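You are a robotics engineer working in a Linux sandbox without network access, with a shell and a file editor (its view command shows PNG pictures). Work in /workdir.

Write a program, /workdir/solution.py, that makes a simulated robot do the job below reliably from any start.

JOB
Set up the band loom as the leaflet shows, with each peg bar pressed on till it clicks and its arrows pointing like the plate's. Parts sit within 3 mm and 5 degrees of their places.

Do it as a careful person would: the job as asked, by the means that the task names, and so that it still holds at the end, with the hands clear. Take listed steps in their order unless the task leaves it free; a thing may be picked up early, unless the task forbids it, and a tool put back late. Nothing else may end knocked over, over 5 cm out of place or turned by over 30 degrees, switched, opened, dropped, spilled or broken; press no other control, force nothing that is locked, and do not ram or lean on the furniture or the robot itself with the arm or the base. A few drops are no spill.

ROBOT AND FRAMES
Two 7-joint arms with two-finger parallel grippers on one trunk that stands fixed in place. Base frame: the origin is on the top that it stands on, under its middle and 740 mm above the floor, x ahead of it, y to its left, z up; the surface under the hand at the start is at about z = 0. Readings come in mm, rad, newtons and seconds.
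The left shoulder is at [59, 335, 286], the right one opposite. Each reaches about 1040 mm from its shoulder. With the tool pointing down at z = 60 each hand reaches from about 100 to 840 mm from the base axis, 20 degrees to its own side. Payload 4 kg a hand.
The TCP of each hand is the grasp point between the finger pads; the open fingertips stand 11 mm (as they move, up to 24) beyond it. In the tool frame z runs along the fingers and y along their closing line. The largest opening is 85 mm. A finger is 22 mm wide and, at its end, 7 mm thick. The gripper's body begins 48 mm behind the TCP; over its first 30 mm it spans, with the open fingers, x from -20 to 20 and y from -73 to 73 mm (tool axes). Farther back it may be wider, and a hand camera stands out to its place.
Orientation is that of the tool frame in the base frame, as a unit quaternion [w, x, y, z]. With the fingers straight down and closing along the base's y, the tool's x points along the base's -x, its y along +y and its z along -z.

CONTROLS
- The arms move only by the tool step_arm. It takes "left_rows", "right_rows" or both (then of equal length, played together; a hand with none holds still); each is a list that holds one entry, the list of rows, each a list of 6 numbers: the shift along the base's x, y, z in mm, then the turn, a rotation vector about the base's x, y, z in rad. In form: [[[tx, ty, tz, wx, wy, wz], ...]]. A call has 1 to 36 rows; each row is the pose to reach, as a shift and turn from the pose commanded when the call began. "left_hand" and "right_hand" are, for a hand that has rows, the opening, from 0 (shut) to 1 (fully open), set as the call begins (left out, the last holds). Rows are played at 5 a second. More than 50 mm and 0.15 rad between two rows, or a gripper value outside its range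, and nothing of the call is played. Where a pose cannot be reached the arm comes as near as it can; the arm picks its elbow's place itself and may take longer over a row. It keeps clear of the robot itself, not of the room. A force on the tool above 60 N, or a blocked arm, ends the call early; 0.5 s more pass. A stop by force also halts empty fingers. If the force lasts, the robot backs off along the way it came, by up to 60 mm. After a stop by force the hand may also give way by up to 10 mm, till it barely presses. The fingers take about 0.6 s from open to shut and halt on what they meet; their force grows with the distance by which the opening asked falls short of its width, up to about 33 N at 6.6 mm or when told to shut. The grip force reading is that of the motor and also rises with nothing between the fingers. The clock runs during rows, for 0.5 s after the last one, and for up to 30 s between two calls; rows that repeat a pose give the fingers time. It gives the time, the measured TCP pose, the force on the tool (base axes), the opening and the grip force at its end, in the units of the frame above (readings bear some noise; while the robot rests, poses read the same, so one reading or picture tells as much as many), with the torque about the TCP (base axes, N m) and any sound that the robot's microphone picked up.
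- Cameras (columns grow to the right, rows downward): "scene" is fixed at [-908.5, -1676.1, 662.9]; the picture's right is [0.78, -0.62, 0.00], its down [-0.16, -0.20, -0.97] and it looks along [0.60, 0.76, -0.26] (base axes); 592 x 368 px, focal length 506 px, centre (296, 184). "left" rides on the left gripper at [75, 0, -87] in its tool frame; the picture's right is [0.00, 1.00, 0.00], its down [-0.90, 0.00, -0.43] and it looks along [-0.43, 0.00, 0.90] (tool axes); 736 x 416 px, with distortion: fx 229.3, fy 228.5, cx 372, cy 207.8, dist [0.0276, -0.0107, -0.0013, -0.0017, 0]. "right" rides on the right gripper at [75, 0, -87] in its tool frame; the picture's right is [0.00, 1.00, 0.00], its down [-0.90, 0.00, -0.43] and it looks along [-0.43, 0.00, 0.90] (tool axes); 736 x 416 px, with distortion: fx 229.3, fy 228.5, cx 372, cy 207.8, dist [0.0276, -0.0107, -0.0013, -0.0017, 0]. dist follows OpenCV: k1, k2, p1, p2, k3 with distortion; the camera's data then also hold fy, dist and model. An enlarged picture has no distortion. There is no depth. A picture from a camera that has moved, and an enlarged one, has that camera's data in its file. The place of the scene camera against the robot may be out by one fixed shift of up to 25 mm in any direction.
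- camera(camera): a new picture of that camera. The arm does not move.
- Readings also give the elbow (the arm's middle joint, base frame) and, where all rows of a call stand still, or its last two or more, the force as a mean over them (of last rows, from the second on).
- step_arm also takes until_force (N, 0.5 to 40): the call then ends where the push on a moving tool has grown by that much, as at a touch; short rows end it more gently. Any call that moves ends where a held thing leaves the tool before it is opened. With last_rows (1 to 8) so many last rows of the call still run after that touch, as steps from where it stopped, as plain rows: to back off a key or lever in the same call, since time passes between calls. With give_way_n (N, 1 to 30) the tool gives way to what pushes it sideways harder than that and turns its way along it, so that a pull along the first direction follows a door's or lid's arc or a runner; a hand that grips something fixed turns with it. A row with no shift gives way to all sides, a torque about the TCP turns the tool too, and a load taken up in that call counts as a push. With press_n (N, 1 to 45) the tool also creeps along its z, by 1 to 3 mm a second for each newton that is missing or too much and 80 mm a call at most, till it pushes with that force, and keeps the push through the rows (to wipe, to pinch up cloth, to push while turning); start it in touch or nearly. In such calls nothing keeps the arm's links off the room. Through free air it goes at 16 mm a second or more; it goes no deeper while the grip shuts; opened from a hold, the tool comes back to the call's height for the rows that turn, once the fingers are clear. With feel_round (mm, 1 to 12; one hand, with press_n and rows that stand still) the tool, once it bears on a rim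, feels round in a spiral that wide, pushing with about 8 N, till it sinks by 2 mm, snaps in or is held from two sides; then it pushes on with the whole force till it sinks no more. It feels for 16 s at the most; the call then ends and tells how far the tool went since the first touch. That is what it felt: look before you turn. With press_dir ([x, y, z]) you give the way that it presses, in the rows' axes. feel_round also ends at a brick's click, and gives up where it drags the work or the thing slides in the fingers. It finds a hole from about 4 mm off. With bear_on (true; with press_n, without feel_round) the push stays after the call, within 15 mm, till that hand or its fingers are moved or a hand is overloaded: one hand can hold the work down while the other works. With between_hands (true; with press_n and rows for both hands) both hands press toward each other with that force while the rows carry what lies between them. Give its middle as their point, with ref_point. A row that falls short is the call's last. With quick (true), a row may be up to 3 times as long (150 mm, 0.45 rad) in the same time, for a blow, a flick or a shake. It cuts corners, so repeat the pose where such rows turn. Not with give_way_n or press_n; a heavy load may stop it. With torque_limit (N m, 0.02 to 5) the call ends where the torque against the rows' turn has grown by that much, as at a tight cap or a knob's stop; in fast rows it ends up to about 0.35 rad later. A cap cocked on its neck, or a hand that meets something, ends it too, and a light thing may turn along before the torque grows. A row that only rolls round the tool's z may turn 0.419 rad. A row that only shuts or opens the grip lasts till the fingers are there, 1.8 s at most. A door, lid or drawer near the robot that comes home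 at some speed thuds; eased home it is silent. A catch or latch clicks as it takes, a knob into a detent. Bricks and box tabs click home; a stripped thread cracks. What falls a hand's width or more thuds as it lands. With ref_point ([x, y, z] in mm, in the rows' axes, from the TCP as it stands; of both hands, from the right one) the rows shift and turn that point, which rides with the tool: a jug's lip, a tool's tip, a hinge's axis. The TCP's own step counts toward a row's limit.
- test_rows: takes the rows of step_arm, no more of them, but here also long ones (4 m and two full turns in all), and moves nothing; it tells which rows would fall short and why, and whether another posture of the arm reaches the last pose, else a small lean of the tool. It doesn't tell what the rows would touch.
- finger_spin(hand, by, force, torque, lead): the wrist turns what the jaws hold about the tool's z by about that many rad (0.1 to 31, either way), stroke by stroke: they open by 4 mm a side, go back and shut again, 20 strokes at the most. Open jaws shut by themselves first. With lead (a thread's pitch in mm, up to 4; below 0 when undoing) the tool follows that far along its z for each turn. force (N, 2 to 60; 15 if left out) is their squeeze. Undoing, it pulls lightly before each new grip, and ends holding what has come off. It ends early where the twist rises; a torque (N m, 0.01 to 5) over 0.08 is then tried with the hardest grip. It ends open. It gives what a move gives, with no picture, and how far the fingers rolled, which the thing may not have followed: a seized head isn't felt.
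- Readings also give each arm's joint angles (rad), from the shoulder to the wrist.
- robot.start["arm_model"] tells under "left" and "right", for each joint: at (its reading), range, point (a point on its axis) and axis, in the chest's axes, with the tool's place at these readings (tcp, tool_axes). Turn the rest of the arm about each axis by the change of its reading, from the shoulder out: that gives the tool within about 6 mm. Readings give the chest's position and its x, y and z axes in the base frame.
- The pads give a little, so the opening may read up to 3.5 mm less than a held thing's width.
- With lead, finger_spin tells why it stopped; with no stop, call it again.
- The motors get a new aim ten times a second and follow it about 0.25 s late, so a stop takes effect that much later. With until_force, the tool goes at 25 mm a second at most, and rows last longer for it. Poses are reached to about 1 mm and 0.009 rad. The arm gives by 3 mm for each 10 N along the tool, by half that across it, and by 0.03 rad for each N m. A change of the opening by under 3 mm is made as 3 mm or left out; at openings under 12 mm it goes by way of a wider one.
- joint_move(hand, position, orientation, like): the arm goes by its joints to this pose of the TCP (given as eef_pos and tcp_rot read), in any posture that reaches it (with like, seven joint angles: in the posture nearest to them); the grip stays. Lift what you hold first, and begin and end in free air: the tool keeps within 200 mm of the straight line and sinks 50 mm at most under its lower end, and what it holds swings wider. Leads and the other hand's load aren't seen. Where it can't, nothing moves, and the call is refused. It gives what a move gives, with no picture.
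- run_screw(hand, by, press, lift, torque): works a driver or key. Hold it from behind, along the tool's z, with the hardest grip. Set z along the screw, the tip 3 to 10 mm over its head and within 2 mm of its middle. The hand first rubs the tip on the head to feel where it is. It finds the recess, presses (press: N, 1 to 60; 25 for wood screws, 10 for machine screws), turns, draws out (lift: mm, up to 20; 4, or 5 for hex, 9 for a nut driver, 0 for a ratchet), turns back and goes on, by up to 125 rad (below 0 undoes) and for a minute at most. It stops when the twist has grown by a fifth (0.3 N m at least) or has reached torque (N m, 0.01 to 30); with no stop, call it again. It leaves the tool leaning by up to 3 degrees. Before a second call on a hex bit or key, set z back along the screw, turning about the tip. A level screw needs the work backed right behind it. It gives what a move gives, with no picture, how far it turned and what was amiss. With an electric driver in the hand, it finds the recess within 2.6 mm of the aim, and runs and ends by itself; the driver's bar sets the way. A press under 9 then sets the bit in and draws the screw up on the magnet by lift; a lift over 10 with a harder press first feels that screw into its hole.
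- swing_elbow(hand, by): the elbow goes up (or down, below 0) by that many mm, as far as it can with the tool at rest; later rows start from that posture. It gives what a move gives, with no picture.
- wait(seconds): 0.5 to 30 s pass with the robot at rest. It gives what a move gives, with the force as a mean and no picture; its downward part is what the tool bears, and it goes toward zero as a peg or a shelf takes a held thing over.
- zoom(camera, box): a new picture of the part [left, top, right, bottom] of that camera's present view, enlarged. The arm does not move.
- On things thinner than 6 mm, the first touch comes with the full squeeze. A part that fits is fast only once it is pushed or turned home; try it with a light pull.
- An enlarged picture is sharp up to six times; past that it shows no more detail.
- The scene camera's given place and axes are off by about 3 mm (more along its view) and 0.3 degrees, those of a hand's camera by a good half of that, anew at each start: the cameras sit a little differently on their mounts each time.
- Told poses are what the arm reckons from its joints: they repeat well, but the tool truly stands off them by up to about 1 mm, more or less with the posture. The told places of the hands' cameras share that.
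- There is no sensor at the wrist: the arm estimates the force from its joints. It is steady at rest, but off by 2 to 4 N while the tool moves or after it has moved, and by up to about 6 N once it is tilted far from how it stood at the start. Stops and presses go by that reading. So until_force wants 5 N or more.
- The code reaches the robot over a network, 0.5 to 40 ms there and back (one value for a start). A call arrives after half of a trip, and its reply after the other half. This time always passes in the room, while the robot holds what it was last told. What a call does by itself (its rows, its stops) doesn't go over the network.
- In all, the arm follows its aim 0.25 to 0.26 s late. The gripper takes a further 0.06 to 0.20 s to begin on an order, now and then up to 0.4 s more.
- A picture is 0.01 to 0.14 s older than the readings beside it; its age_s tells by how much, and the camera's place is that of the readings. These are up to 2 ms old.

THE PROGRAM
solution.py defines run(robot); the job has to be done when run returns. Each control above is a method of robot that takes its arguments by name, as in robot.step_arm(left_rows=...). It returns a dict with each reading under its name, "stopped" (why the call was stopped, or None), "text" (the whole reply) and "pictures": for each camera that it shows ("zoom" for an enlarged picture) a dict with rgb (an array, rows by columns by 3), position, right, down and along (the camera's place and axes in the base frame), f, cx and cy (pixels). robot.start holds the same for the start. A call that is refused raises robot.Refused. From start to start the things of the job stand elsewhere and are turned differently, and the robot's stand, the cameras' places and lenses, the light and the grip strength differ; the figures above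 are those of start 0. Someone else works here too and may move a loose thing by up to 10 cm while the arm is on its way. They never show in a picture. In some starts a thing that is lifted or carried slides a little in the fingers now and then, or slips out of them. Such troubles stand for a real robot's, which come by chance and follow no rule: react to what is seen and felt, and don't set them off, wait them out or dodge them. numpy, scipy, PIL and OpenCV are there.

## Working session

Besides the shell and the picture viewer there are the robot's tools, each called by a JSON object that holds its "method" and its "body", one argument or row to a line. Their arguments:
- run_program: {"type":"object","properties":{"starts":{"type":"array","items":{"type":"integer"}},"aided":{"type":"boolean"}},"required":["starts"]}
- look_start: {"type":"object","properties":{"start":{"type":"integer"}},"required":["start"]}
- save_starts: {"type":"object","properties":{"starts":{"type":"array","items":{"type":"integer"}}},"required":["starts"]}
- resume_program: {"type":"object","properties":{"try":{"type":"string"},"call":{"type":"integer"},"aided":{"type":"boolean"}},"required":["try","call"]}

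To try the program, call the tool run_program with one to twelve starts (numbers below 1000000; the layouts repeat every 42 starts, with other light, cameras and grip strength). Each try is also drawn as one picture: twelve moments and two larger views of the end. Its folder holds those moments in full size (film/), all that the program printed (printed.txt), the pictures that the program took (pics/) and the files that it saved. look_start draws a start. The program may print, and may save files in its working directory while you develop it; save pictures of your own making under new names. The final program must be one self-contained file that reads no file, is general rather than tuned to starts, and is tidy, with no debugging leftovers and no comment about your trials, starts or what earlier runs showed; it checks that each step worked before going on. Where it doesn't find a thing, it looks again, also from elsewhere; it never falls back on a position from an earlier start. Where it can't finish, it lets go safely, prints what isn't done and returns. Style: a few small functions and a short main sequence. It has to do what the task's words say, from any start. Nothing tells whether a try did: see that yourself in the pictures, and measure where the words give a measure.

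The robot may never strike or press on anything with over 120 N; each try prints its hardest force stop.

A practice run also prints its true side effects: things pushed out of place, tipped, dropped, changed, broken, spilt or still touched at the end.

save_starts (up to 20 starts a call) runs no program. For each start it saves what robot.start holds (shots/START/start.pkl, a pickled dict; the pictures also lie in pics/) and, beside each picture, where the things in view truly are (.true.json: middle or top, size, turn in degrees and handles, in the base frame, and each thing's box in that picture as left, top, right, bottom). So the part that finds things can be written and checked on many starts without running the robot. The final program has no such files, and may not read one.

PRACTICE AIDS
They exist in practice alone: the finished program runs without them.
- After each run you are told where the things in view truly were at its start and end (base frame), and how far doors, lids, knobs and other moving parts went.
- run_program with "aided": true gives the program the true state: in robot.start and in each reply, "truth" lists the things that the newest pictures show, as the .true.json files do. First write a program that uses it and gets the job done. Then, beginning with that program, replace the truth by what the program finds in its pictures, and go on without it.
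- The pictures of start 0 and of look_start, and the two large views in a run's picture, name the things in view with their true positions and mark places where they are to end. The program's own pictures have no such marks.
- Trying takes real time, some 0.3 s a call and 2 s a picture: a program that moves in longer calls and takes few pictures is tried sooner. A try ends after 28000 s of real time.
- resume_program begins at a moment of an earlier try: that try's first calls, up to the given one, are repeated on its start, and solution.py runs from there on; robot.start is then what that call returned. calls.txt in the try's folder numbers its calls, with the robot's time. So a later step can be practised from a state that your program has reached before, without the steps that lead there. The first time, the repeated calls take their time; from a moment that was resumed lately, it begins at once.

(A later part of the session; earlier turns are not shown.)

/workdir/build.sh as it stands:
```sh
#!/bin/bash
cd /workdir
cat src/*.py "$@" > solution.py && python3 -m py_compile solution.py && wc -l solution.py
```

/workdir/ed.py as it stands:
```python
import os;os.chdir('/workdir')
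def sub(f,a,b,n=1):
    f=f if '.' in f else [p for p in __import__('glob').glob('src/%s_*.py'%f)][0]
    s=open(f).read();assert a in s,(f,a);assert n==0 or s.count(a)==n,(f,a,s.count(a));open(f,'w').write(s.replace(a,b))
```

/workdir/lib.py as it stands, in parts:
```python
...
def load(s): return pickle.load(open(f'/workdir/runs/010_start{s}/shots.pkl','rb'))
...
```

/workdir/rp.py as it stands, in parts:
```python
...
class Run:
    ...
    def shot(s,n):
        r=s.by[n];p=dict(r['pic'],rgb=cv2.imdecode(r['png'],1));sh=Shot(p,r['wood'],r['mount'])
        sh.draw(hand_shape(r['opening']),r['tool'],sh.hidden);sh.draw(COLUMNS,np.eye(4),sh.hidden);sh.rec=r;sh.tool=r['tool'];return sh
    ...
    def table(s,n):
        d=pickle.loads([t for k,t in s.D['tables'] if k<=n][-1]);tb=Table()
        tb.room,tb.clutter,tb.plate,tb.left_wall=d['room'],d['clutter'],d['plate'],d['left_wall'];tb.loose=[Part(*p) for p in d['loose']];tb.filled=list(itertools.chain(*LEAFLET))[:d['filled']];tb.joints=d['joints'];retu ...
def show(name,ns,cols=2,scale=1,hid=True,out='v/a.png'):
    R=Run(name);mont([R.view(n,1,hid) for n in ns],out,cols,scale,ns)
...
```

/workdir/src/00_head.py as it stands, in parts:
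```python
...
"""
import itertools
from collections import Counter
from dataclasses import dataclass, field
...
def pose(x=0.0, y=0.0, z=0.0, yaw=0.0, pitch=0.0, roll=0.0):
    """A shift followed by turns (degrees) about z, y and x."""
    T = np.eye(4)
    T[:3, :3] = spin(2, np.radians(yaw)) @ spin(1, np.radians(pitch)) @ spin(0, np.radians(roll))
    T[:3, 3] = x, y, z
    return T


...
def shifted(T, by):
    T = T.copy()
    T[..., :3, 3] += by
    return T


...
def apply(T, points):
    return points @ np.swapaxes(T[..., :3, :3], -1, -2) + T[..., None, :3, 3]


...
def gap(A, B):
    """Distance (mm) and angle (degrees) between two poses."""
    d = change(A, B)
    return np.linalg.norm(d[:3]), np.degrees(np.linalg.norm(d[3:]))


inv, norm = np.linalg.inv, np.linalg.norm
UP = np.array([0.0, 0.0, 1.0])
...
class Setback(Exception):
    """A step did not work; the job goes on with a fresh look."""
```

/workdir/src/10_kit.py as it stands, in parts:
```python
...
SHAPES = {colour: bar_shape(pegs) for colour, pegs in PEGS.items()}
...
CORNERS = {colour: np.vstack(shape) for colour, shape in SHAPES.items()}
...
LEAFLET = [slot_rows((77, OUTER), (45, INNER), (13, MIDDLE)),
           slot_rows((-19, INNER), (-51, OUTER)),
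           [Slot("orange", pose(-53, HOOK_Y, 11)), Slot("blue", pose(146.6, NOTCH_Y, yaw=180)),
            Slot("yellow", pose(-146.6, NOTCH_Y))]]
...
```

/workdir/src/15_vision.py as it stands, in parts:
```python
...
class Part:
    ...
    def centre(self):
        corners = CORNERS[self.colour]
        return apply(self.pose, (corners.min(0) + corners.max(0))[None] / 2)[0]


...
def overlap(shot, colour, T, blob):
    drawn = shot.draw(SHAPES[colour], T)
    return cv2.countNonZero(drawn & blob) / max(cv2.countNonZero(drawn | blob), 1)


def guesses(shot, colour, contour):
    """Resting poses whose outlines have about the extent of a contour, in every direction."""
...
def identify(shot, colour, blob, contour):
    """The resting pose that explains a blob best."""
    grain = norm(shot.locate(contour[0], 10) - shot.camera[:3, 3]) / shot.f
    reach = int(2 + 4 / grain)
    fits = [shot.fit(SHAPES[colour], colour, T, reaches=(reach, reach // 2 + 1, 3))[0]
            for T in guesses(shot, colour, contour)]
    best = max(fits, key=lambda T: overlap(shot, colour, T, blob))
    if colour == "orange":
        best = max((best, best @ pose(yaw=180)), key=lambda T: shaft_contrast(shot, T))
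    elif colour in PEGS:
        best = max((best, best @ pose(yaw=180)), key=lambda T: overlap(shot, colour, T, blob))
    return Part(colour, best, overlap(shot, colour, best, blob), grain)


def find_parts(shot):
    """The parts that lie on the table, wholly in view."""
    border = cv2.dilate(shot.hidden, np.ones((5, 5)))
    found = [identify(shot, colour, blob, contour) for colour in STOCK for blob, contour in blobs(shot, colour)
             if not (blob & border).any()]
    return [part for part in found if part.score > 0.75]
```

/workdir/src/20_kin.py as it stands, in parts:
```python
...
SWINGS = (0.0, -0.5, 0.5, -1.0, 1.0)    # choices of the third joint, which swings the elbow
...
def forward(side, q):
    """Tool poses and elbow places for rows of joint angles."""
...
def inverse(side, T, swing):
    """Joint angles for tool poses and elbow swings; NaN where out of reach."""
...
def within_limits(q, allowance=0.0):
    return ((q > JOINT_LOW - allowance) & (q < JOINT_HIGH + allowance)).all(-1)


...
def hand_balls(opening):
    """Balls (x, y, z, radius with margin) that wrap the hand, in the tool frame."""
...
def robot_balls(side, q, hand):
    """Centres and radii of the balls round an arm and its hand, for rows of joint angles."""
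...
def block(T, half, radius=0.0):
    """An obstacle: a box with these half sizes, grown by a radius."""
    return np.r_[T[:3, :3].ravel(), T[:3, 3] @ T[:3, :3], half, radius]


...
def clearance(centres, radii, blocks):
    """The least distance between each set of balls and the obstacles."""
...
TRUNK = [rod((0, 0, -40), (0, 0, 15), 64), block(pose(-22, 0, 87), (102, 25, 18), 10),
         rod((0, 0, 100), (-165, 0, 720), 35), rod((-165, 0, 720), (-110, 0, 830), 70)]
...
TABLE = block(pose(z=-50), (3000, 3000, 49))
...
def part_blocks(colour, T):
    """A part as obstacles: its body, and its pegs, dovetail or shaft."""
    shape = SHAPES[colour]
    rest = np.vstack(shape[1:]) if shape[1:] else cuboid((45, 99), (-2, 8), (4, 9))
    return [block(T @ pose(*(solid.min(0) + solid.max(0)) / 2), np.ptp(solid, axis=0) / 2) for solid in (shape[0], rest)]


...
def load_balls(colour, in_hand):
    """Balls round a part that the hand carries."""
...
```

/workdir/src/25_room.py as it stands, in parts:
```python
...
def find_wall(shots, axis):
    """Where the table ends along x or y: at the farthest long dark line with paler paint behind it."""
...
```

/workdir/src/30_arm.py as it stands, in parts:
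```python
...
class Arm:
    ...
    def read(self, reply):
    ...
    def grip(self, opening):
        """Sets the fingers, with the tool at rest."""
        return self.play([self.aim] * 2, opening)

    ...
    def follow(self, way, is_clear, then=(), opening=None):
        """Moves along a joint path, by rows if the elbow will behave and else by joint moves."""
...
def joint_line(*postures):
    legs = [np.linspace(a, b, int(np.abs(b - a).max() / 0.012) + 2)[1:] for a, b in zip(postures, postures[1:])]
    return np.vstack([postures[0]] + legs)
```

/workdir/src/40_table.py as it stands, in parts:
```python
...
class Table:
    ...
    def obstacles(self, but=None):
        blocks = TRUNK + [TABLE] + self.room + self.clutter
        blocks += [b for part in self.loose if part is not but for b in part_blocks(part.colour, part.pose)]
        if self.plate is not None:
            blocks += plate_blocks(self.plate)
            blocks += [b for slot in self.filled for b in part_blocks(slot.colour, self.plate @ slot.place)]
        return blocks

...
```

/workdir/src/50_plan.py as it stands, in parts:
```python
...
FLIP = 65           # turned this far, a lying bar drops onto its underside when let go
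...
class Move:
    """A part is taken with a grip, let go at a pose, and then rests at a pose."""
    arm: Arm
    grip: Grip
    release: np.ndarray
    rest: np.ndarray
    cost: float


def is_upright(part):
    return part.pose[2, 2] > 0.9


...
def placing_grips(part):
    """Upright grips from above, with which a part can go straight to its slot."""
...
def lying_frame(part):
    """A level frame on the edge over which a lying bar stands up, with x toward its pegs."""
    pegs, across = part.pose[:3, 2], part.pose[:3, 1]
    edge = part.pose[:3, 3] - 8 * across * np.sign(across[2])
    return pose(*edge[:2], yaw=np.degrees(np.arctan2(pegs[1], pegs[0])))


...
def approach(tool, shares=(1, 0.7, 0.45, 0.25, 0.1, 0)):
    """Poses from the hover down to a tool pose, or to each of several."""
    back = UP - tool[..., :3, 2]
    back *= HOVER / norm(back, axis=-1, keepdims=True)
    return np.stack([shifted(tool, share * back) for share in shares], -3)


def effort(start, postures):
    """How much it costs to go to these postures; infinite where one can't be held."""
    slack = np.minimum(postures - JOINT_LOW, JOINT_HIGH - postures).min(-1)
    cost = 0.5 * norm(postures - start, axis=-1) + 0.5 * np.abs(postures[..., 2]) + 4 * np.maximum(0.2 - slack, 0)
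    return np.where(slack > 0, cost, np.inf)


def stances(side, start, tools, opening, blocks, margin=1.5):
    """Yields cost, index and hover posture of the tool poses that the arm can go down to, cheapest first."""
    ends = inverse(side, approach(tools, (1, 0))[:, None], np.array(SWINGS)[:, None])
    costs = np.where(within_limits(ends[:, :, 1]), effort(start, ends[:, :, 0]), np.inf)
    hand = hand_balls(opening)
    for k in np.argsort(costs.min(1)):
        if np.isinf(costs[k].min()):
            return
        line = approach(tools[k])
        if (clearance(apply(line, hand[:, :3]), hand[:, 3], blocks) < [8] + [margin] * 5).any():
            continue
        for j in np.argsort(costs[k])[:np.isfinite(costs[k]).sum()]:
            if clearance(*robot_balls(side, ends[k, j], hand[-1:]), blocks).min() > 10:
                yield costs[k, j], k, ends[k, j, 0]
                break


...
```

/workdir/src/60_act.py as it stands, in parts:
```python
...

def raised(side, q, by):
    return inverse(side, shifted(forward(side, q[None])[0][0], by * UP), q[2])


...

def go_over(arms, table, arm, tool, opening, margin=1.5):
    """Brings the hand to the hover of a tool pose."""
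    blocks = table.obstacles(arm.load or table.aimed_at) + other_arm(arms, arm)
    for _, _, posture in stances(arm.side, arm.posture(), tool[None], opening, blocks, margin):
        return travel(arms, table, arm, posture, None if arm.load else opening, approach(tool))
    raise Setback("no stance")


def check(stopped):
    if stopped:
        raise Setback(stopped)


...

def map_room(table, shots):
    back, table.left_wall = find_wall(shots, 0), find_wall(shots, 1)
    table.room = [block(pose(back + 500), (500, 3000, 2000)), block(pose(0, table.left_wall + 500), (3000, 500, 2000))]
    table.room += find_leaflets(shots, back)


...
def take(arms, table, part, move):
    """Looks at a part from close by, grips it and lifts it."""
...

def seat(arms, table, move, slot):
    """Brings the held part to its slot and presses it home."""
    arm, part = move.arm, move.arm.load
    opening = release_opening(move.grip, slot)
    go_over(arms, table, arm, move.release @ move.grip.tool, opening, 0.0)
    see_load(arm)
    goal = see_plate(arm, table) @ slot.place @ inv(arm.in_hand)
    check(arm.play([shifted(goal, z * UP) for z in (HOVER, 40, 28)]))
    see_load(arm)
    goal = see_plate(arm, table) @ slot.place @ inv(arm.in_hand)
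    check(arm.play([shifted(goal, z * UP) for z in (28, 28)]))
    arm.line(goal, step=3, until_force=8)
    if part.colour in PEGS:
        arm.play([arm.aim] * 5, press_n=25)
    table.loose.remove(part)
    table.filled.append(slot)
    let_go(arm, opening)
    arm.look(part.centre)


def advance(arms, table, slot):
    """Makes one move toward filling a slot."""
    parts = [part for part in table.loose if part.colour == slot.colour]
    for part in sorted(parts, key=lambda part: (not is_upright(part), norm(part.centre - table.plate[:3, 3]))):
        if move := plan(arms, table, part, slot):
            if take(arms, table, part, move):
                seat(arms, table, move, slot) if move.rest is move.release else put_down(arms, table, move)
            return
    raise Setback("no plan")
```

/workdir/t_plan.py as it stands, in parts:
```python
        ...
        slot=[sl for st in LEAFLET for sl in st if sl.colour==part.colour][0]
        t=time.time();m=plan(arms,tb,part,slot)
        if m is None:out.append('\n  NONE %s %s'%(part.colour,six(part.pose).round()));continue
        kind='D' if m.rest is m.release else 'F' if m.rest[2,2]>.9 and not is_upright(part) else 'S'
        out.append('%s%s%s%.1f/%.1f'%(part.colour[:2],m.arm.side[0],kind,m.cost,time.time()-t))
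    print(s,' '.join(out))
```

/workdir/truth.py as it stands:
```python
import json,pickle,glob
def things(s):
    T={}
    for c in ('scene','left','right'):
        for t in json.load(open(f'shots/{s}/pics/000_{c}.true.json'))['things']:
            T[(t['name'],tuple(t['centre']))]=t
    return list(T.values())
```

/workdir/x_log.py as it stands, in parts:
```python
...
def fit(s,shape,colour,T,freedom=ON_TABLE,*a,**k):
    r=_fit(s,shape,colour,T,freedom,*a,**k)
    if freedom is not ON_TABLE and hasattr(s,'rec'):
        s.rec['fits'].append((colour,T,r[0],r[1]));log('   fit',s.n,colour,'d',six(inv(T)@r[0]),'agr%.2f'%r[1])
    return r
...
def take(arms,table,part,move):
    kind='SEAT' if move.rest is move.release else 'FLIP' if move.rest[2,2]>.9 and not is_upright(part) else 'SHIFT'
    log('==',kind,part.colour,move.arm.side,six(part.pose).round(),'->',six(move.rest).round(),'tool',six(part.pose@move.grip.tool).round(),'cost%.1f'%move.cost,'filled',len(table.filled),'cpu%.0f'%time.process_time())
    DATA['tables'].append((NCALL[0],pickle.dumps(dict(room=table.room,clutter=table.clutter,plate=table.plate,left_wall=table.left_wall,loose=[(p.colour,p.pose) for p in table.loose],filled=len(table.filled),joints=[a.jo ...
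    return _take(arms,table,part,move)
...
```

View /workdir/v/a.png

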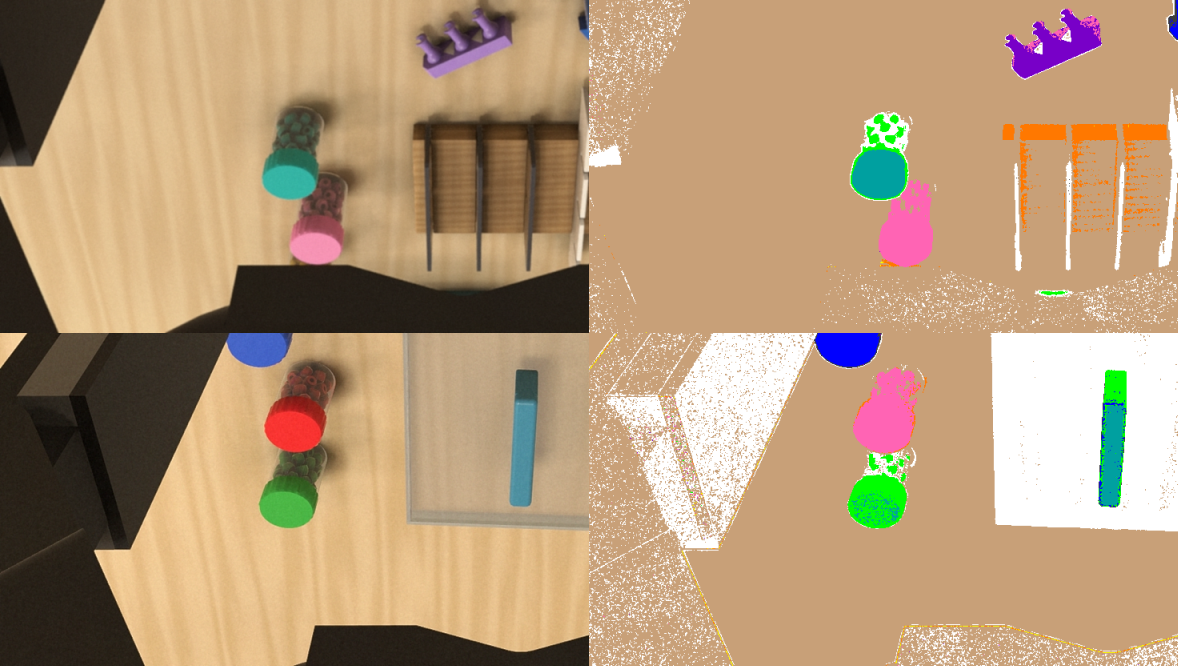

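```bash
cd /workdir && python3 - <<'E'
from ed import *
sub('00','import itertools\n','import heapq\nimport itertools\n')
sub('15','''    fits = [shot.fit(SHAPES[colour], colour, T, reaches=(reach, reach // 2 + 1, 3))[0]
            for T in guesses(shot, colour, contour)]
    best = max(fits, key=lambda T: overlap(shot, colour, T, blob))
''','''    fits = [shot.fit(SHAPES[colour], colour, T, reaches=(reach, reach // 2 + 1, 3))
            for T in guesses(shot, colour, contour)]
    best, agreed = max(fits, key=lambda fit: overlap(shot, colour, fit[0], blob))
''')
sub('15','return Part(colour, best, overlap(shot, colour, best, blob), grain)','return Part(colour, best, overlap(shot, colour, best, blob) * min(0.6 + agreed, 1), grain)')
sub('15','part.score > 0.75','part.score > 0.72')
s=open('src/50_plan.py').read()
a=s.index('def stances(')
s=s[:a]+'''def stances(side, start, tools, opening, blocks, margin=1.5, extra=0.0):
    """Yields cost, index and hover posture of the tool poses that the arm can go down to, cheapest first."""
    ends = inverse(side, approach(tools, (1, 0))[:, None], np.array(SWINGS)[:, None])
    costs = np.where(within_limits(ends[:, :, 1]), effort(start, ends[:, :, 0]), np.inf) + np.reshape(extra, (-1, 1))
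    hand = hand_balls(opening)
    for k in np.argsort(costs.min(1))[:np.isfinite(costs.min(1)).sum()]:
        if (clearance(apply(approach(tools[k]), hand[:, :3]), hand[:, 3], blocks) < [8] + [margin] * 5).any():
            continue
        for j in np.argsort(costs[k])[:np.isfinite(costs[k]).sum()]:
            if clearance(*robot_balls(side, ends[k, j], hand[-1:]), blocks).min() > 10:
                yield costs[k, j], k, ends[k, j, 0]
                break


def free_spots(table, part, count=24):
    """Places on the table with their costs; those near a part and the plate, with room around, are cheap."""
    grid = [(x, table.plate[1, 3] + y) for x in range(130, 620, 25) for y in range(-475, 500, 25)]
    spots = np.c_[np.vstack([part.centre[:2], grid]), np.full(len(grid) + 1, 15.0)]
    blocks = [b for b in table.obstacles(part) if b is not TABLE]
    blocks += [b for slot in LEAFLET[-1] for b in part_blocks(slot.colour, table.plate @ slot.place)]
    room = clearance(spots[:, None], 0, blocks) - np.ptp(CORNERS[part.colour][:, 0]) / 2
    far_from_all = clearance(spots[:, None] + 60 * UP, 0, TRUNK + table.room + table.clutter)
    cost = (norm(spots - table.plate[:3, 3], axis=1) + norm(spots - part.centre, axis=1)) / 400
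    cost += np.maximum(30 - room, 0) / 40 + np.maximum(140 - far_from_all, 0) / 60
    chosen = []
    for k in np.argsort(cost):
        if len(chosen) < count and room[k] > 5 and all(norm(spots[k] - spots[j]) > 45 for j in chosen):
            chosen.append(k)
    return zip(spots[chosen], cost[chosen]), blocks


def table_goals(table, part, flip):
    """Poses at the release and at rest, and costs, that put a part on a free spot."""
    if flip:
        on_edge = inv(lying_frame(part)) @ part.pose
        release, rest = (pose(8, z=z, pitch=-turn) @ on_edge for turn, z in ((FLIP, 1), (90, 0)))
    else:
        rest = shifted(part.pose, -part.centre * (1, 1, 0))
        release = shifted(rest, UP)
    spots, blocks = free_spots(table, part)
    goals = [(pose(x, y, yaw=yaw), cost) for (x, y, _), cost in spots for yaw in range(0, 360, 30)]
    balls = np.vstack([load_balls(part.colour, T) for T in (release, rest)])
    return [(T @ release, T @ rest, cost) for T, cost in goals
            if clearance(apply(T, balls[:, :3])[None], balls[:, 3], blocks)[0] > 14]


def moves(arms, table, part, grips, goals, slot=None):
    """Yields the ways to take a part to the goals, cheapest first."""
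    def with_grip(arm, grip):
        blocks, tool = table.obstacles(part) + other_arm(arms, arm), part.pose @ grip.tool
        for cost, _, posture in stances(arm.side, arm.joints, tool[None], grip.opening, blocks):
            cost += grip.cost + 3 * sum(max(gap(tool, failed)) < 8 for failed in part.failed)
            releases, rests, costs = map(np.array, zip(*goals))
            for total, k, _ in stances(arm.side, posture, releases @ grip.tool, release_opening(grip, slot), blocks,
                                       0.0 if slot else 1.5, cost + costs):
                yield Move(arm, grip, releases[k], rests[k], slot, total)

    ways = [with_grip(arm, grip) for arm in arms for grip in grips if goals]
    return heapq.merge(*ways, key=lambda move: move.cost)


def release_opening(grip, slot):
    """Among the rows of pegs the fingers may only just let go."""
    return grip.width + 4 if slot else grip.opening


def parked(side):
    """The posture in which an arm waits, high above the table."""
    return np.array([0, -0.15, 0, 1.15, 0, 1.8, 1.57 if side == "left" else -1.57])


def other_arm(arms, arm):
    other = arms[arms[0] is arm]
    return other.blocks(parked(other.side))


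def varied(moves):
    """Leaves out the moves that end much like an earlier one."""
    ends = []
    for move in itertools.islice(moves, 600):
        alike = [turn for far, turn in (gap(move.rest, end) for end in ends) if far < 30]
        if len(alike) < 3 and min(alike, default=180) > 40:
            ends.append(move.rest)
            yield move


def plan(arms, table, part, slot, steps):
    """The first of at most so many moves that bring a part to its slot, with the cost of all; or None."""
    goal = table.plate @ slot.place
    direct = next(moves(arms, table, part, placing_grips(part), [(goal, goal, 0)], slot), None)
    flip = steps == 2 and not is_upright(part)
    if direct or steps == 1:
        return direct
    grips, found = (flipping_grips if flip else shifting_grips)(part), []
    for k, move in enumerate(varied(moves(arms, table, part, grips, table_goals(table, part, flip)))):
        if k >= (24 if not found else 8 if steps == 2 else 3):
            break
        before, part.pose = part.pose, move.rest
        following = plan(arms, table, part, slot, steps - 1)
        part.pose = before
        if following:
            move.cost += following.cost + (following.arm is not move.arm)
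            found.append(move)
    return min(found, key=lambda move: move.cost, default=None)


def can_reach(arms, table, slot, but=None):
    """Whether some arm could let go of a part in its slot."""
    part = Part(slot.colour, table.plate @ slot.place)
    return any(True for arm in arms for grip in placing_grips(part)
               for _ in stances(arm.side, arm.joints, (part.pose @ grip.tool)[None], release_opening(grip, slot),
                                table.obstacles(but) + other_arm(arms, arm), 0.0))


def next_move(arms, table, slot):
    """The part to take next for a slot and what to do with it, or None."""
    parts = sorted((part for part in table.loose if part.colour == slot.colour),
                   key=lambda part: (len(part.failed), not is_upright(part), norm(part.centre - table.plate[:3, 3])))
    for steps, part in itertools.product((2, 3), parts):
        if can_reach(arms, table, slot, part) and (move := plan(arms, table, part, slot, steps)):
            return part, move
    return None
'''
s=s.replace('''    rest: np.ndarray
    cost: float
''','''    rest: np.ndarray
    slot: Slot | None       # None for a free spot on the table
    cost: float
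''')
open('src/50_plan.py','w').write(s)

s=open('src/60_act.py').read()
a,b=s.index('def raised('),s.index('def go_over(')
s=s[:a]+'''def stopovers(side, start, goal):
    """Postures through which an arm may go: above both ends of its way, and scattered toward its parking place."""
    ends, random = np.array([start, goal]), np.random.default_rng(0)
    above = [inverse(side, shifted(forward(side, ends)[0], by * UP), ends[:, 2]) for by in (50, 130, 260)]
    scattered = [ends + share * (parked(side) - ends) * (random.random((2, 7)) < 0.6) + random.normal(0, 0.25, (2, 7))
                 for share in np.linspace(0.1, 1, 40)]
    stops = np.vstack(above + scattered + [parked(side)])
    return stops[within_limits(stops)]


def find_way(start, goal, stops, is_free):
    """The shortest free joint path to a goal by way of some of the stops, or None."""
    stops = np.vstack([start, goal, stops])
    lengths = norm(stops[:, None] - stops, axis=2) + 0.2
    queue, reached = [(0.0, 0.0, (0,))], set()
    while queue:
        _, gone, path = heapq.heappop(queue)
        here = path[-1]
        if here in reached or here and not is_free(joint_line(*stops[list(path[-2:])])):
            continue
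        if here == 1:
            return joint_line(*stops[list(path)])
        reached.add(here)
        for k, length in enumerate(lengths[here]):
            heapq.heappush(queue, (gone + length + lengths[k, 1], gone + length, path + (k,)))
    return None


def travel(arms, table, arm, posture, opening=None, then=(), park_other=True):
    """Moves an arm to a posture along a clear way, after the other arm has made room."""
    other = arms[arms[0] is arm]
    if park_other and gap(other.tool, forward(other.side, parked(other.side)[None])[0][0])[0] > 30:
        travel(arms, table, other, parked(other.side), park_other=False)
    hand = np.vstack([hand_balls(width) for width in {arm.opening, opening or arm.opening}])
    if arm.load:
        hand = np.vstack([hand, load_balls(arm.load.colour, arm.in_hand)])
    blocks = table.obstacles(arm.load) + other.blocks(other.posture())
    start, floor = arm.posture(), [shifted_block(TABLE, 30 * UP)]

    def room(path):
        return clearance(*robot_balls(arm.side, path, hand), blocks + floor)

    ends = np.array([start, posture])
    places, leeway = forward(arm.side, ends)[0][:, :3, 3], np.minimum(room(ends), 20) - 2

    def is_free(path, allowance=0.0):
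        """Near its ends a way may be as tight as they are; farther on it has to be wider."""
        away = norm(forward(arm.side, path)[0][:, None, :3, 3] - places, axis=2)
        needed = np.minimum((leeway + away / 12).min(1), 20) - allowance
        return all((room(path[k::4]) > needed[k::4]).all() for k in (3, 1) if k < len(path))

    def is_safe(path, descent):
        inside = within_limits(np.vstack([path[-1:], descent]), 0.08).all() and within_limits(path, 0.15).all()
        arm_room = clearance(*robot_balls(arm.side, descent, hand_balls(85)[-1:]), blocks)
        return inside and is_free(joint_line(*path), 5) and arm_room.min() > 5

    stops = stopovers(arm.side, start, posture)
    way = find_way(start, posture, stops[room(stops) > 10], is_free)
    if way is None:
        raise Setback("no clear way")
    check(arm.follow(way, is_safe, then, opening))


'''+s[b:]
a=s.index('def advance(')
s=s[:a]+'''def advance(arms, table, slot):
    """Makes one move toward filling a slot."""
    found = next_move(arms, table, slot)
    if found is None:
        raise Setback("no plan")
    part, move = found
    if take(arms, table, part, move):
        (seat if move.slot else put_down)(arms, table, move)
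'''
s=s.replace('''def seat(arms, table, move, slot):
    """Brings the held part to its slot and presses it home."""
    arm, part = move.arm, move.arm.load
''','''def seat(arms, table, move):
    """Brings the held part to its slot and presses it home."""
    arm, part, slot = move.arm, move.arm.load, move.slot
''')
s=s.replace('''    map_room(table, shots)
    tour =''','''    table.left_wall = find_wall(shots, 1)
    table.room = [block(pose(0, table.left_wall + 500), (3000, 500, 2000)), shifted_block(TABLE, 250 * UP)]
    tour =''')
open('src/60_act.py','w').write(s)
sub('60','shifted_block(TABLE, 30 * UP)','block(pose(), (3000, 3000, 30))')
sub('60','shifted_block(TABLE, 250 * UP)','block(pose(1000), (700, 3000, 255))')
sub('x_log.py',"'SEAT' if move.rest is move.release","'SEAT' if move.slot")
sub('t_plan.py',"t=time.time();m=plan(arms,tb,part,slot)","t=time.time();m=plan(arms,tb,part,slot,2) or plan(arms,tb,part,slot,3)")
sub('t_plan.py',"'D' if m.rest is m.release","'D' if m.slot")
sub('t_plan.py',"'%s%s%s%.1f/%.1f'%(part.colour[:2],m.arm.side[0],kind,m.cost,time.time()-t)","'%s%s%s%.1f/%d/%.1f'%(part.colour[:2],m.arm.side[0],kind,m.cost,norm(m.rest[:2,3]-part.pose[:2,3]),time.time()-t)")
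E
python3 t_plan.py
```

```text
5 orlD2.6/285/0.0 grlF4.4/10/0.4 pirF5.4/63/0.2 grlF4.8/424/0.3 purF5.0/310/0.3 purS9.5/89/0.9 pulS9.1/391/1.4 pirF4.9/20/0.3 grlF5.1/406/0.3 pilF5.3/45/0.3 pulS7.4/109/1.4 purF4.5/279/0.2 pulF4.4/12/0.3 bllD2.3/133/0.0 yelD1.1/273/0.0
8 orrS4.7/154/0.7 grlF5.8/269/0.4 pilF5.1/16/0.3 grlF5.3/114/0.4 pulF4.9/59/0.3 pulF4.7/23/0.3 purF4.6/201/0.3 pilF5.7/72/0.2 grlF5.8/139/0.4 pilF5.8/85/0.2 pulS8.6/93/1.0 pulS7.6/117/1.2 purF4.8/268/0.3 blrD1.9/84/0.0 
  NONE yellow [322. 419.   0.  95.   0.   0.]
12 grlF4.2/44/0.3 pilF4.7/31/0.3 grrF6.2/14/0.3 purF5.4/50/0.3 pulF5.8/59/0.4 pulF5.2/108/0.3 pirF7.6/243/0.3 grrF7.0/189/0.3 pirF7.0/436/0.2 pulF4.6/28/0.3 pulF5.6/140/0.3 grlF5.4/105/0.3 pilF6.9/359/0.2 bllD3.0/94/0.0 yelD2.8/70/0.0
17 orlS6.4/308/0.5 grlF5.4/23/0.4 pirF4.6/20/0.3 grlF6.3/20/0.3 purF5.0/101/0.3 pulS7.3/111/1.5 pulF5.8/64/0.3 pirF6.7/138/0.2 grlF5.0/189/0.3 pilF7.0/132/0.2 pulF6.6/110/0.3 purF4.9/332/0.3 pulF7.8/170/0.3 
  NONE blue [ 356.   -0.    0. -102.    0.    0.] yelD3.3/193/0.0
20 orlD1.9/256/0.0 grrF5.6/23/0.3 pirF6.2/74/0.2 grlS7.6/164/1.0 purF5.8/160/0.2 purF8.3/174/0.3 pulF5.4/14/0.3 pirF4.7/12/0.4 grrF5.9/33/0.3 pulF6.3/198/0.3 purF4.6/351/0.4 grrF4.5/46/0.4 grrF4.6/157/0.4 blrD1.4/99/0.0 yerD2.4/151/0.0
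21 orrD2.4/410/0.0 grrF5.9/156/0.3 pilF5.9/252/0.3 grlS8.0/142/0.8 pulF6.0/347/0.3 pulF5.6/49/0.2 pulS7.5/110/1.2 pilF6.2/117/0.3 grlF5.5/81/0.3 purF5.5/19/0.2 purF5.0/60/0.3 purF5.7/150/0.2 grrF5.6/171/0.3 blrD2.7/498/0.0 yelS4.9/64/0.2
```

```bash
cd /workdir && cat > x_few.py <<'E'
LEAFLET[0]=[];LEAFLET[1]=[]
E
./build.sh x_few.py x_log.py
```

```text
1355 solution.py
```

{"method": "run_program", "body": {
  "starts": [5,20],
  "aided": true
}}

```text
start 5: the program ran to its end; ended at 88 s after 83 calls; force stops 0; side effects: none; picture: runs/016_start5/film.png
truly, at the start (base frame, mm): loom plate middle [375.0, 0.0, 11.0], turned -90.0 degrees; band cup middle [558.0, 356.0, 13.0], turned 94.0 degrees; band cup middle [331.0, -264.0, 13.0], turned -165.0 degrees; band hook middle [211.0, -194.0, 7.0], turned 94.0 degrees; short peg bar middle [216.0, -42.0, 8.0], turned -59.0 degrees; long peg bar middle [498.0, -284.0, 8.0], turned 49.0 degrees; short peg bar middle [327.0, -350.0, 8.0], turned 177.0 degrees; medium peg bar middle [402.0, -197.0, 8.0], turned 172.0 degrees; medium peg bar middle [176.0, -390.0, 8.0], turned 172.0 degrees; medium peg bar middle [585.0, 273.0, 8.0], turned 111.0 degrees; long peg bar middle [446.0, -398.0, 8.0], turned -6.0 degrees; short peg bar middle [259.0, -346.0, 8.0], turned 138.0 degrees; long peg bar middle [386.0, 226.0, 8.0], turned 164.0 degrees; medium peg bar middle [142.0, -15.0, 8.0], turned -45.0 degrees; medium peg bar middle [334.0, 430.0, 8.0], turned -39.0 degrees; medium peg bar middle [430.0, 295.0, 8.0], turned 134.0 degrees
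truly, at the end (base frame, mm): loom plate middle [375.0, 0.0, 11.0], turned -90.0 degrees; band cup middle [388.0, 143.0, 18.0], turned 90.0 degrees; band cup middle [389.0, -142.0, 18.0], turned -90.0 degrees; band hook middle [295.0, 27.0, 23.0], turned -90.0 degrees; short peg bar middle [216.0, -42.0, 8.0], turned -59.0 degrees; long peg bar middle [498.0, -284.0, 8.0], turned 49.0 degrees; short peg bar middle [327.0, -350.0, 8.0], turned 177.0 degrees; medium peg bar middle [402.0, -197.0, 8.0], turned 172.0 degrees; medium peg bar middle [176.0, -390.0, 8.0], turned 172.0 degrees; medium peg bar middle [585.0, 273.0, 8.0], turned 111.0 degrees; long peg bar middle [446.0, -398.0, 8.0], turned -6.0 degrees; short peg bar middle [259.0, -346.0, 8.0], turned 138.0 degrees; long peg bar middle [386.0, 226.0, 8.0], turned 164.0 degrees; medium peg bar middle [142.0, -15.0, 8.0], turned -45.0 degrees; medium peg bar middle [334.0, 430.0, 8.0], turned -39.0 degrees; medium peg bar middle [430.0, 295.0, 8.0], turned 134.0 degrees

start 20: the program ran to its end; ended at 96 s after 85 calls; force stops 0; side effects: none; picture: runs/016_start20/film.png
truly, at the start (base frame, mm): loom plate middle [388.0, -55.0, 11.0], turned -92.0 degrees; band cup middle [408.0, 245.0, 13.0], turned -145.0 degrees; band cup middle [420.0, -294.0, 13.0], turned -54.0 degrees; band hook middle [136.0, -204.0, 7.0], turned -70.0 degrees; short peg bar middle [352.0, -445.0, 8.0], turned 0.0 degrees; long peg bar middle [313.0, -317.0, 8.0], turned 6.0 degrees; short peg bar middle [179.0, -336.0, 8.0], turned -157.0 degrees; medium peg bar middle [270.0, -386.0, 8.0], turned 110.0 degrees; medium peg bar middle [350.0, -381.0, 8.0], turned -39.0 degrees; medium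 peg bar middle [459.0, 356.0, 8.0], turned 91.0 degrees; long peg bar middle [226.0, -20.0, 8.0], turned 151.0 degrees; short peg bar middle [445.0, -406.0, 8.0], turned -66.0 degrees; medium peg bar middle [301.0, 264.0, 8.0], turned 112.0 degrees; medium peg bar middle [507.0, 264.0, 8.0], turned -63.0 degrees; short peg bar middle [306.0, 126.0, 8.0], turned 112.0 degrees; short peg bar middle [373.0, 143.0, 8.0], turned -84.0 degrees
truly, at the end (base frame, mm): loom plate middle [388.0, -54.0, 11.0], turned -92.0 degrees; band cup middle [406.0, 87.0, 13.0], turned 88.0 degrees; band cup middle [396.0, -197.0, 13.0], turned -92.0 degrees; band hook middle [308.0, -27.0, 19.0], turned -92.0 degrees; short peg bar middle [352.0, -445.0, 8.0], turned 0.0 degrees; long peg bar middle [313.0, -317.0, 8.0], turned 6.0 degrees; short peg bar middle [179.0, -336.0, 8.0], turned -157.0 degrees; medium peg bar middle [270.0, -386.0, 8.0], turned 110.0 degrees; medium peg bar middle [350.0, -381.0, 8.0], turned -39.0 degrees; medium peg bar middle [459.0, 356.0, 8.0], turned 91.0 degrees; long peg bar middle [226.0, -20.0, 8.0], turned 151.0 degrees; short peg bar middle [445.0, -406.0, 8.0], turned -66.0 degrees; long peg bar middle [109.0, -51.0, 8.0], turned -104.0 degrees; medium peg bar middle [301.0, 264.0, 8.0], turned 112.0 degrees; medium peg bar middle [507.0, 264.0, 8.0], turned -63.0 degrees; medium peg bar middle [87.0, 172.0, 8.0], turned 31.0 degrees
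```

```bash
cd /workdir && ./lg 016_start5 | sed -n '/^survey/,$p' | head -70
```

```text
survey (array([374.06,  -1.67,   0.  , -89.96,  -0.  ,  -0.  ]), {}, 17, np.float64(545.0)) cpu4.8
== SEAT orange left [ 216. -222.    0.   93.   -0.   -0.] -> [293.  51.  11. -90.  -0.  -0.] tool [ 216. -222.   27.  -87.    0. -180.] cost2.1 filled 0 cpu5
  #33 t26.4 step_ l n12 {'left_hand': 0.31} [ 216.5 -222.2   86.4] F [ 0.  -1.4  0.7] w 25.7 0.1  
   note 34 [('orange', [214.0, -221.0], 0.95, [2.4, 0.3])] 
  #35 t27.9 step_ l n4  [ 214.9 -221.    41.2] F [-0.4 -0.6  2.4] w 25.7 0.1  
  #36 t29.2 step_ l n4 {'until_force': 10} [ 215.1 -221.3   26.4] F [-0.2 -0.3  1.6] w 25.7 0.1  
  #37 t30.3 step_ l n2 {'left_hand': 0.0} [ 215.1 -221.4   26.5] F [-0.2 -0.6  2. ] w 11.9 30.0  
  #38 t32.2 step_ l n6  [ 214.5 -221.5   86.3] F [-0.3  0.   1.7] w 11.9 30.2  
  #39 t37.4 step_ l n23  [293.5  51.9  97.6] F [ 1.6 -0.3  1.6] w 11.9 30.0  
   fit 40 orange d [ 0.15 -0.26  0.34 -0.05  1.4   0.13] agr0.75
   fit 41 plate d [-1.86  2.33 -0.07 -0.11  0.21  0.25] agr0.97
  #42 t38.6 step_ l n3  [295.2  54.9  64.4] F [ 1.3 -0.8  0.9] w 11.9 29.9  
   fit 43 orange d [ 0.21  1.07  0.24  0.02 -0.15 -0.12] agr0.77
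   fit 44 plate d [0.03 0.04 0.93 0.06 0.09 0.09] agr0.99
  #45 t39.6 step_ l n2  [296.   54.5  66.1] F [ 0.9 -1.   0.9] w 11.9 29.8  
  #46 t41.9 step_ l n10 {'until_force': 8} [295.9  54.4  49. ] F [-0.6 -2.1  2.8] w 11.9 29.7 stopped in row 9 (left hand): TOUCH {'stopped in row 9 (left hand)': "the force on the tool chan
  #47 t43.0 step_ l n2 {'left_hand': 0.19} [295.6  54.3  49.1] F [-1.6 -2.8  1.7] w 16.5 0.7  
  #48 t44.8 step_ l n6  [296.   55.6 108.7] F [ 0.  -0.8  2.1] w 15.8 0.0  
== SEAT blue left [ 328. -266.    0.   15.   -0.    0.] -> [ 389. -146.    0.   90.    0.    0.] tool [ 328. -266.   31.   15.   -0. -180.] cost1.5 filled 1 cpu6
  #50 t47.6 step_ l n10 {'left_hand': 0.8} [ 328.2 -265.7   90.7] F [1.2 0.8 2.3] w 68.3 0.0  
   note 51 [('blue', [334.0, -265.0], 0.92, [0.4, 0.0])] 
  #52 t49.0 step_ l n4  [ 328.5 -265.6   45. ] F [ 0.1 -1.1  1.5] w 68.3 0.1  
  #53 t50.4 step_ l n4 {'until_force': 10} [ 328.9 -265.9   29.7] F [ 1.4 -0.6  2. ] w 68.3 0.0  
  #54 t52.0 step_ l n2 {'left_hand': 0.0} [ 328.7 -265.7   30.9] F [ 1.9 -0.5  1.3] w 54.1 30.1  
  #55 t53.8 step_ l n6  [ 328.4 -265.9   91.1] F [-0.4 -1.6 -1.1] w 54.1 29.5  
  #56 t56.4 step_ l n10  [ 389.3 -146.4   90.2] F [-0.1  0.7  0.8] w 54.1 29.8  
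   fit 57 blue d [-1.79 -0.85 -1.15 -0.29  0.71 -0.14] agr0.86
   fit 58 plate d [ 0.1   0.57  0.73 -0.1   0.1   0.04] agr0.99
  #59 t57.6 step_ l n3  [ 390.  -144.7   60.9] F [ 0.  -0.1  1.1] w 54.1 30.1  
   fit 60 blue d [-0.03 -0.75  0.2   0.07  0.23  0.08] agr0.79
   fit 61 plate d [-0.2  -0.64  1.15  0.05  0.12  0.03] agr0.94
  #62 t58.7 step_ l n2  [ 389.3 -144.4   61.5] F [ 0.5 -0.5  0.2] w 54.1 29.8  
  #63 t61.4 step_ l n10 {'until_force': 8} [ 389.2 -143.9   39.8] F [-0.7 -0.5  1.9] w 54.1 29.3 stopped in row 10 (left hand): TOUCH {'stopped in row 10 (left hand)': "the force on the tool
  #64 t62.5 step_ l n2 {'left_hand': 0.68} [ 389.2 -143.9   39.7] F [-0.3 -0.7  1.3] w 58.1 0.1  
  #65 t64.2 step_ l n6  [ 389.4 -144.1   99.3] F [ 0.9 -1.6 -0.4] w 58.1 0.0  
== SEAT yellow left [556. 359.   0. -86.  -0.  -0.] -> [390. 147.   0. -90.   0.   0.] tool [556. 359.  31. -86.  -0. 180.] cost2.5 filled 2 cpu7
  #67 t70.9 step_ l n25 {'left_hand': 0.8} [556.1 358.9  90.1] F [ 0.  -0.1  1. ] w 68.0 0.0  
   note 68 [('yellow', [558.0, 354.0], 0.96, [1.8, 0.1])] 
  #69 t72.3 step_ l n4  [557.1 358.8  45.7] F [ 1.9 -1.2  0.6] w 68.0 0.0  
  #70 t73.6 step_ l n4 {'until_force': 10} [557.5 359.2  30. ] F [ 1.4  0.9 -0.2] w 68.0 0.1  
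  #71 t75.4 step_ l n2 {'left_hand': 0.0} [557.2 359.2  30.8] F [ 1.6  1.2 -0.2] w 54.1 29.3  
  #72 t77.3 step_ l n6  [556.9 358.9  90.4] F [-0.5 -0.1  0.2] w 54.1 29.5  
  #73 t80.0 step_ l n7  [390.2 146.6  90.2] F [ 0.5 -1.6  0.4] w 54.1 30.3  
   fit 74 yellow d [-1.34 -0.67 -1.3   0.22  0.51 -0.17] agr0.95
   fit 75 plate d [ 1.16 -1.02  0.63  0.08 -0.07 -0.1 ] agr0.79
  #76 t81.2 step_ l n3  [387.9 143.5  60.5] F [ 1.6 -0.8  0.8] w 54.1 29.7  
   fit 77 yellow d [ 0.72 -0.11  0.04  0.07  0.24 -0.13] agr0.93
   fit 78 plate d [-0.08  0.04  0.82  0.02 -0.05 -0.1 ] agr0.96
  #79 t82.3 step_ l n2  [388.3 143.5  60.9] F [ 1.8 -1.   0.7] w 54.1 30.1  
  #80 t84.9 step_ l n10 {'until_force': 8} [388.7 143.9  39.5] F [ 1.  -4.   1.8] w 54.1 29.8 stopped in row 10 (left hand): TOUCH {'stopped in row 10 (left hand)': "the force on the tool ch
  #81 t86.0 step_ l n2 {'left_hand': 0.68} [388.7 143.9  39.5] F [ 1.4 -3.8  1.1] w 58.1 0.1  
  #82 t87.7 step_ l n6  [387.8 143.9 100.3] F [ 2.  -1.4  0.8] w 58.1 0.1  
```

```bash
cd /workdir && ./lg 016_start20 | sed -n '/^survey/,$p' | grep -v "n[2346]  \|hand': " | cut -c1-150; python3 - <<'E'
from rp import *
show('016_start5',[43,49,60,61,66,83],2,1,False)
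E
```

```text
survey (array([387.53, -54.5 ,   0.  , -92.22,  -0.  ,  -0.  ]), {}, 13, np.float64(495.0)) cpu5.3
== SEAT orange left [ 126. -180.    0.  -70.   -0.    0.] -> [309.   2.  11. -92.  -0.  -0.] tool [ 126. -180.   27.  -70.   -0. -180.] cost1.4 filled
   note 35 [('orange', [124.0, -178.0], 0.93, [2.5, 0.2])] 
  #37 t37.0 step_ l n4 {'until_force': 10} [ 124.7 -178.4   27.7] F [-0.8  0.5 -0.6] w 26.5 0.1  
   fit 41 orange d [ 0.55 -0.7  -0.07  0.44 -1.37  0.02] agr0.75
   fit 42 plate d [ 0.09 -0.33 -0.24  0.07 -0.12 -0.08] agr0.89
   fit 44 orange d [-0.08 -1.08 -0.37 -0.1   0.2  -0.29] agr0.71
   fit 45 plate d [ 0.49  0.03  0.13  0.2   0.12 -0.01] agr0.99
  #47 t46.7 step_ l n10 {'until_force': 8} [308.3   0.   40.5] F [0.1 1.3 4.6] w 12.0 43.6  
== SEAT blue right [ 422. -298.    0.  126.   -0.    0.] -> [ 395. -202.    0.   88.    0.    0.] tool [ 422. -298.   31.  126.   -0. -180.] cost1.4 f
  #51 t53.4 step_ l n15  [365.4 329.6 580.9] F [-1.3 -0.1  0.2] w 15.6 0.1  
   note 53 [('blue', [419.0, -294.0], 0.9, [0.1, 0.1])] 
  #55 t60.1 step_ r n4 {'until_force': 10} [ 423.1 -297.9   31. ] F [ 1.   0.1 -0.3] w 68.3 0.1  
  #58 t65.4 step_ r n5  [ 395.4 -201.2   90.8] F [-0.1  0.6 -0.2] w 54.1 43.6  
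   fit 59 blue d [-2.94  0.24 -1.48  0.05  1.34  0.14] agr0.78
   fit 60 plate d [ 0.19  0.94 -0.07 -0.26  0.1  -0.09] agr0.98
   fit 62 blue d [-0.46  0.64 -0.23 -0.11 -0.04 -0.03] agr0.79
   fit 63 plate d [-0.09 -0.12 -0.26 -0.05  0.08 -0.06] agr0.98
  #65 t70.4 step_ r n10 {'until_force': 8} [ 395.7 -201.1   38.8] F [0.7 0.2 1.4] w 54.1 43.6 stopped in row 10 (right hand): TOUCH {'stopped in row 1
== SEAT yellow right [403. 243.   0.  35.  -0.  -0.] -> [407.  91.   0. -92.   0.   0.] tool [403. 243.  31.  35.  -0. 180.] cost2.3 filled 2 cpu7
   note 70 [('yellow', [408.0, 246.0], 0.95, [1.1, 0.2])] 
  #72 t79.5 step_ r n3 {'until_force': 10} [403.8 243.7  30. ] F [ 1.   1.1 -0.4] w 68.8 0.1  
  #75 t86.4 step_ r n17  [406.1  91.2  89.8] F [ 2.   1.3 -0.5] w 54.1 43.9  
   fit 76 yellow d [-1.1   0.09 -2.09  0.06  0.71  0.07] agr0.95
   fit 77 plate d [-1.8  -0.54 -0.42  0.13 -0.03  0.03] agr0.96
   fit 79 yellow d [-0.52 -0.36 -0.12  0.05 -0.26 -0.16] agr0.94
   fit 80 plate d [ 0.19  0.06 -0.2  -0.02 -0.01  0.01] agr0.98
  #82 t92.2 step_ r n10 {'until_force': 8} [406.   92.1  31.7] F [ 1.2 -0.8 -0.3] w 54.1 43.6  
```

View /workdir/v/a.png

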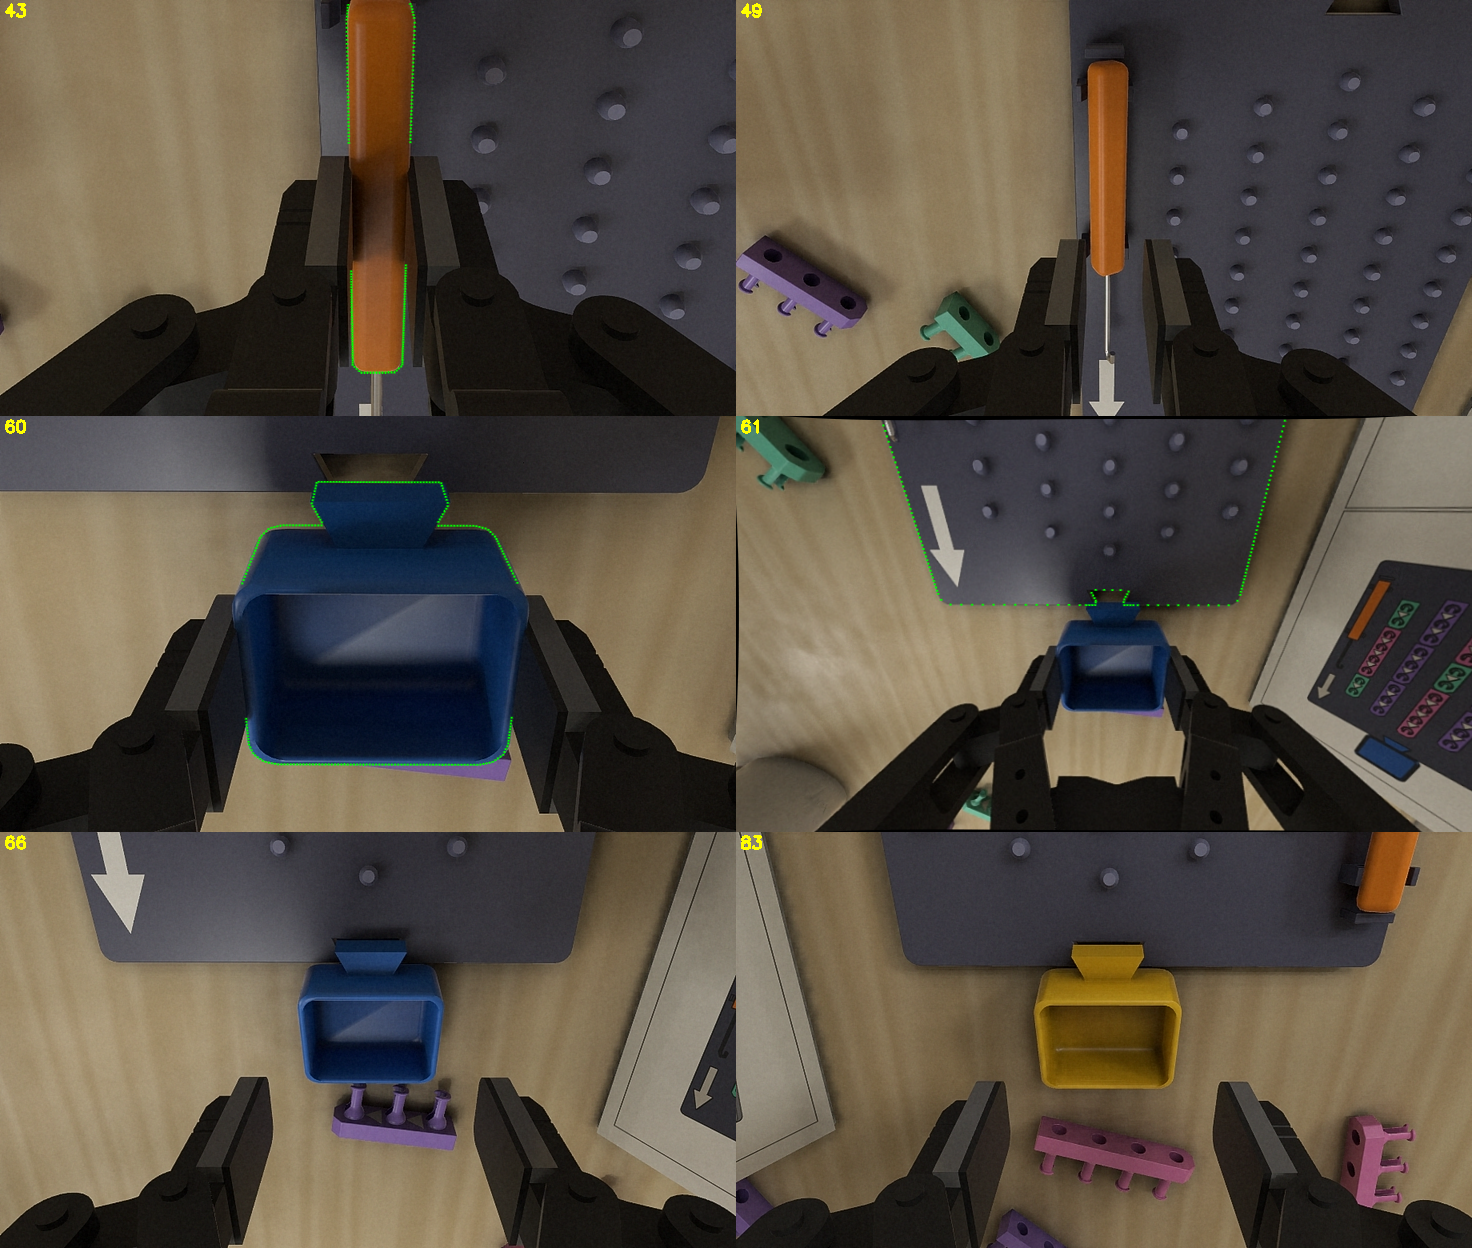

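```bash
cd /workdir && python3 - <<'E'
from truth import things
for s in range(42):
    T=things(s);p=[t for t in T if 'plate' in t['name']]
    print(s,[round(v) for v in p[0]['centre'][:2]],round(p[0]['yaw']),end=' | ')
print(set(t['name'] for s in range(42) for t in things(s)))
E
```

```text
0 [344, -35] -99 | 1 [396, 132] -88 | 2 [275, 100] -90 | 3 [359, -121] -91 | 4 [388, 63] -89 | 5 [375, 0] -90 | 6 [357, 18] -9 | 7 [352, 226] -100 | 8 [325, 100] -90 | 9 [375, 50] -90 | 10 [401, -27] -89 | 11 [362, -47] -17 | 12 [333, 290] -91 | 13 [362, 173] -94 | 14 [375, 150] -90 | 15 [375, 50] -90 | 16 [375, 50] -90 | 17 [320, 277] 180 | 18 [383, 54] -92 | 19 [352, 127] -85 | 20 [388, -55] -92 | 21 [348, -89] 90 | 22 [373, -46] -88 | 23 [309, 135] -89 | 24 [369, -42] -94 | 25 [379, 18] 73 | 26 [386, 33] -86 | 27 [397, 119] -85 | 28 [348, 41] 85 | 29 [375, 250] -90 | 30 [372, 140] 92 | 31 [395, 52] -90 | 32 [392, -61] -92 | 33 [394, 208] -93 | 34 [325, -100] -90 | 35 [414, 133] -86 | 36 [324, 12] -88 | 37 [325, 0] -90 | 38 [397, -70] -88 | 39 [375, 349] -91 | 40 [334, 64] -55 | 41 [290, 47] -89 | {'band cup', 'short peg bar', 'medium peg bar', 'band hook', 'long peg bar', 'loom plate'}
```

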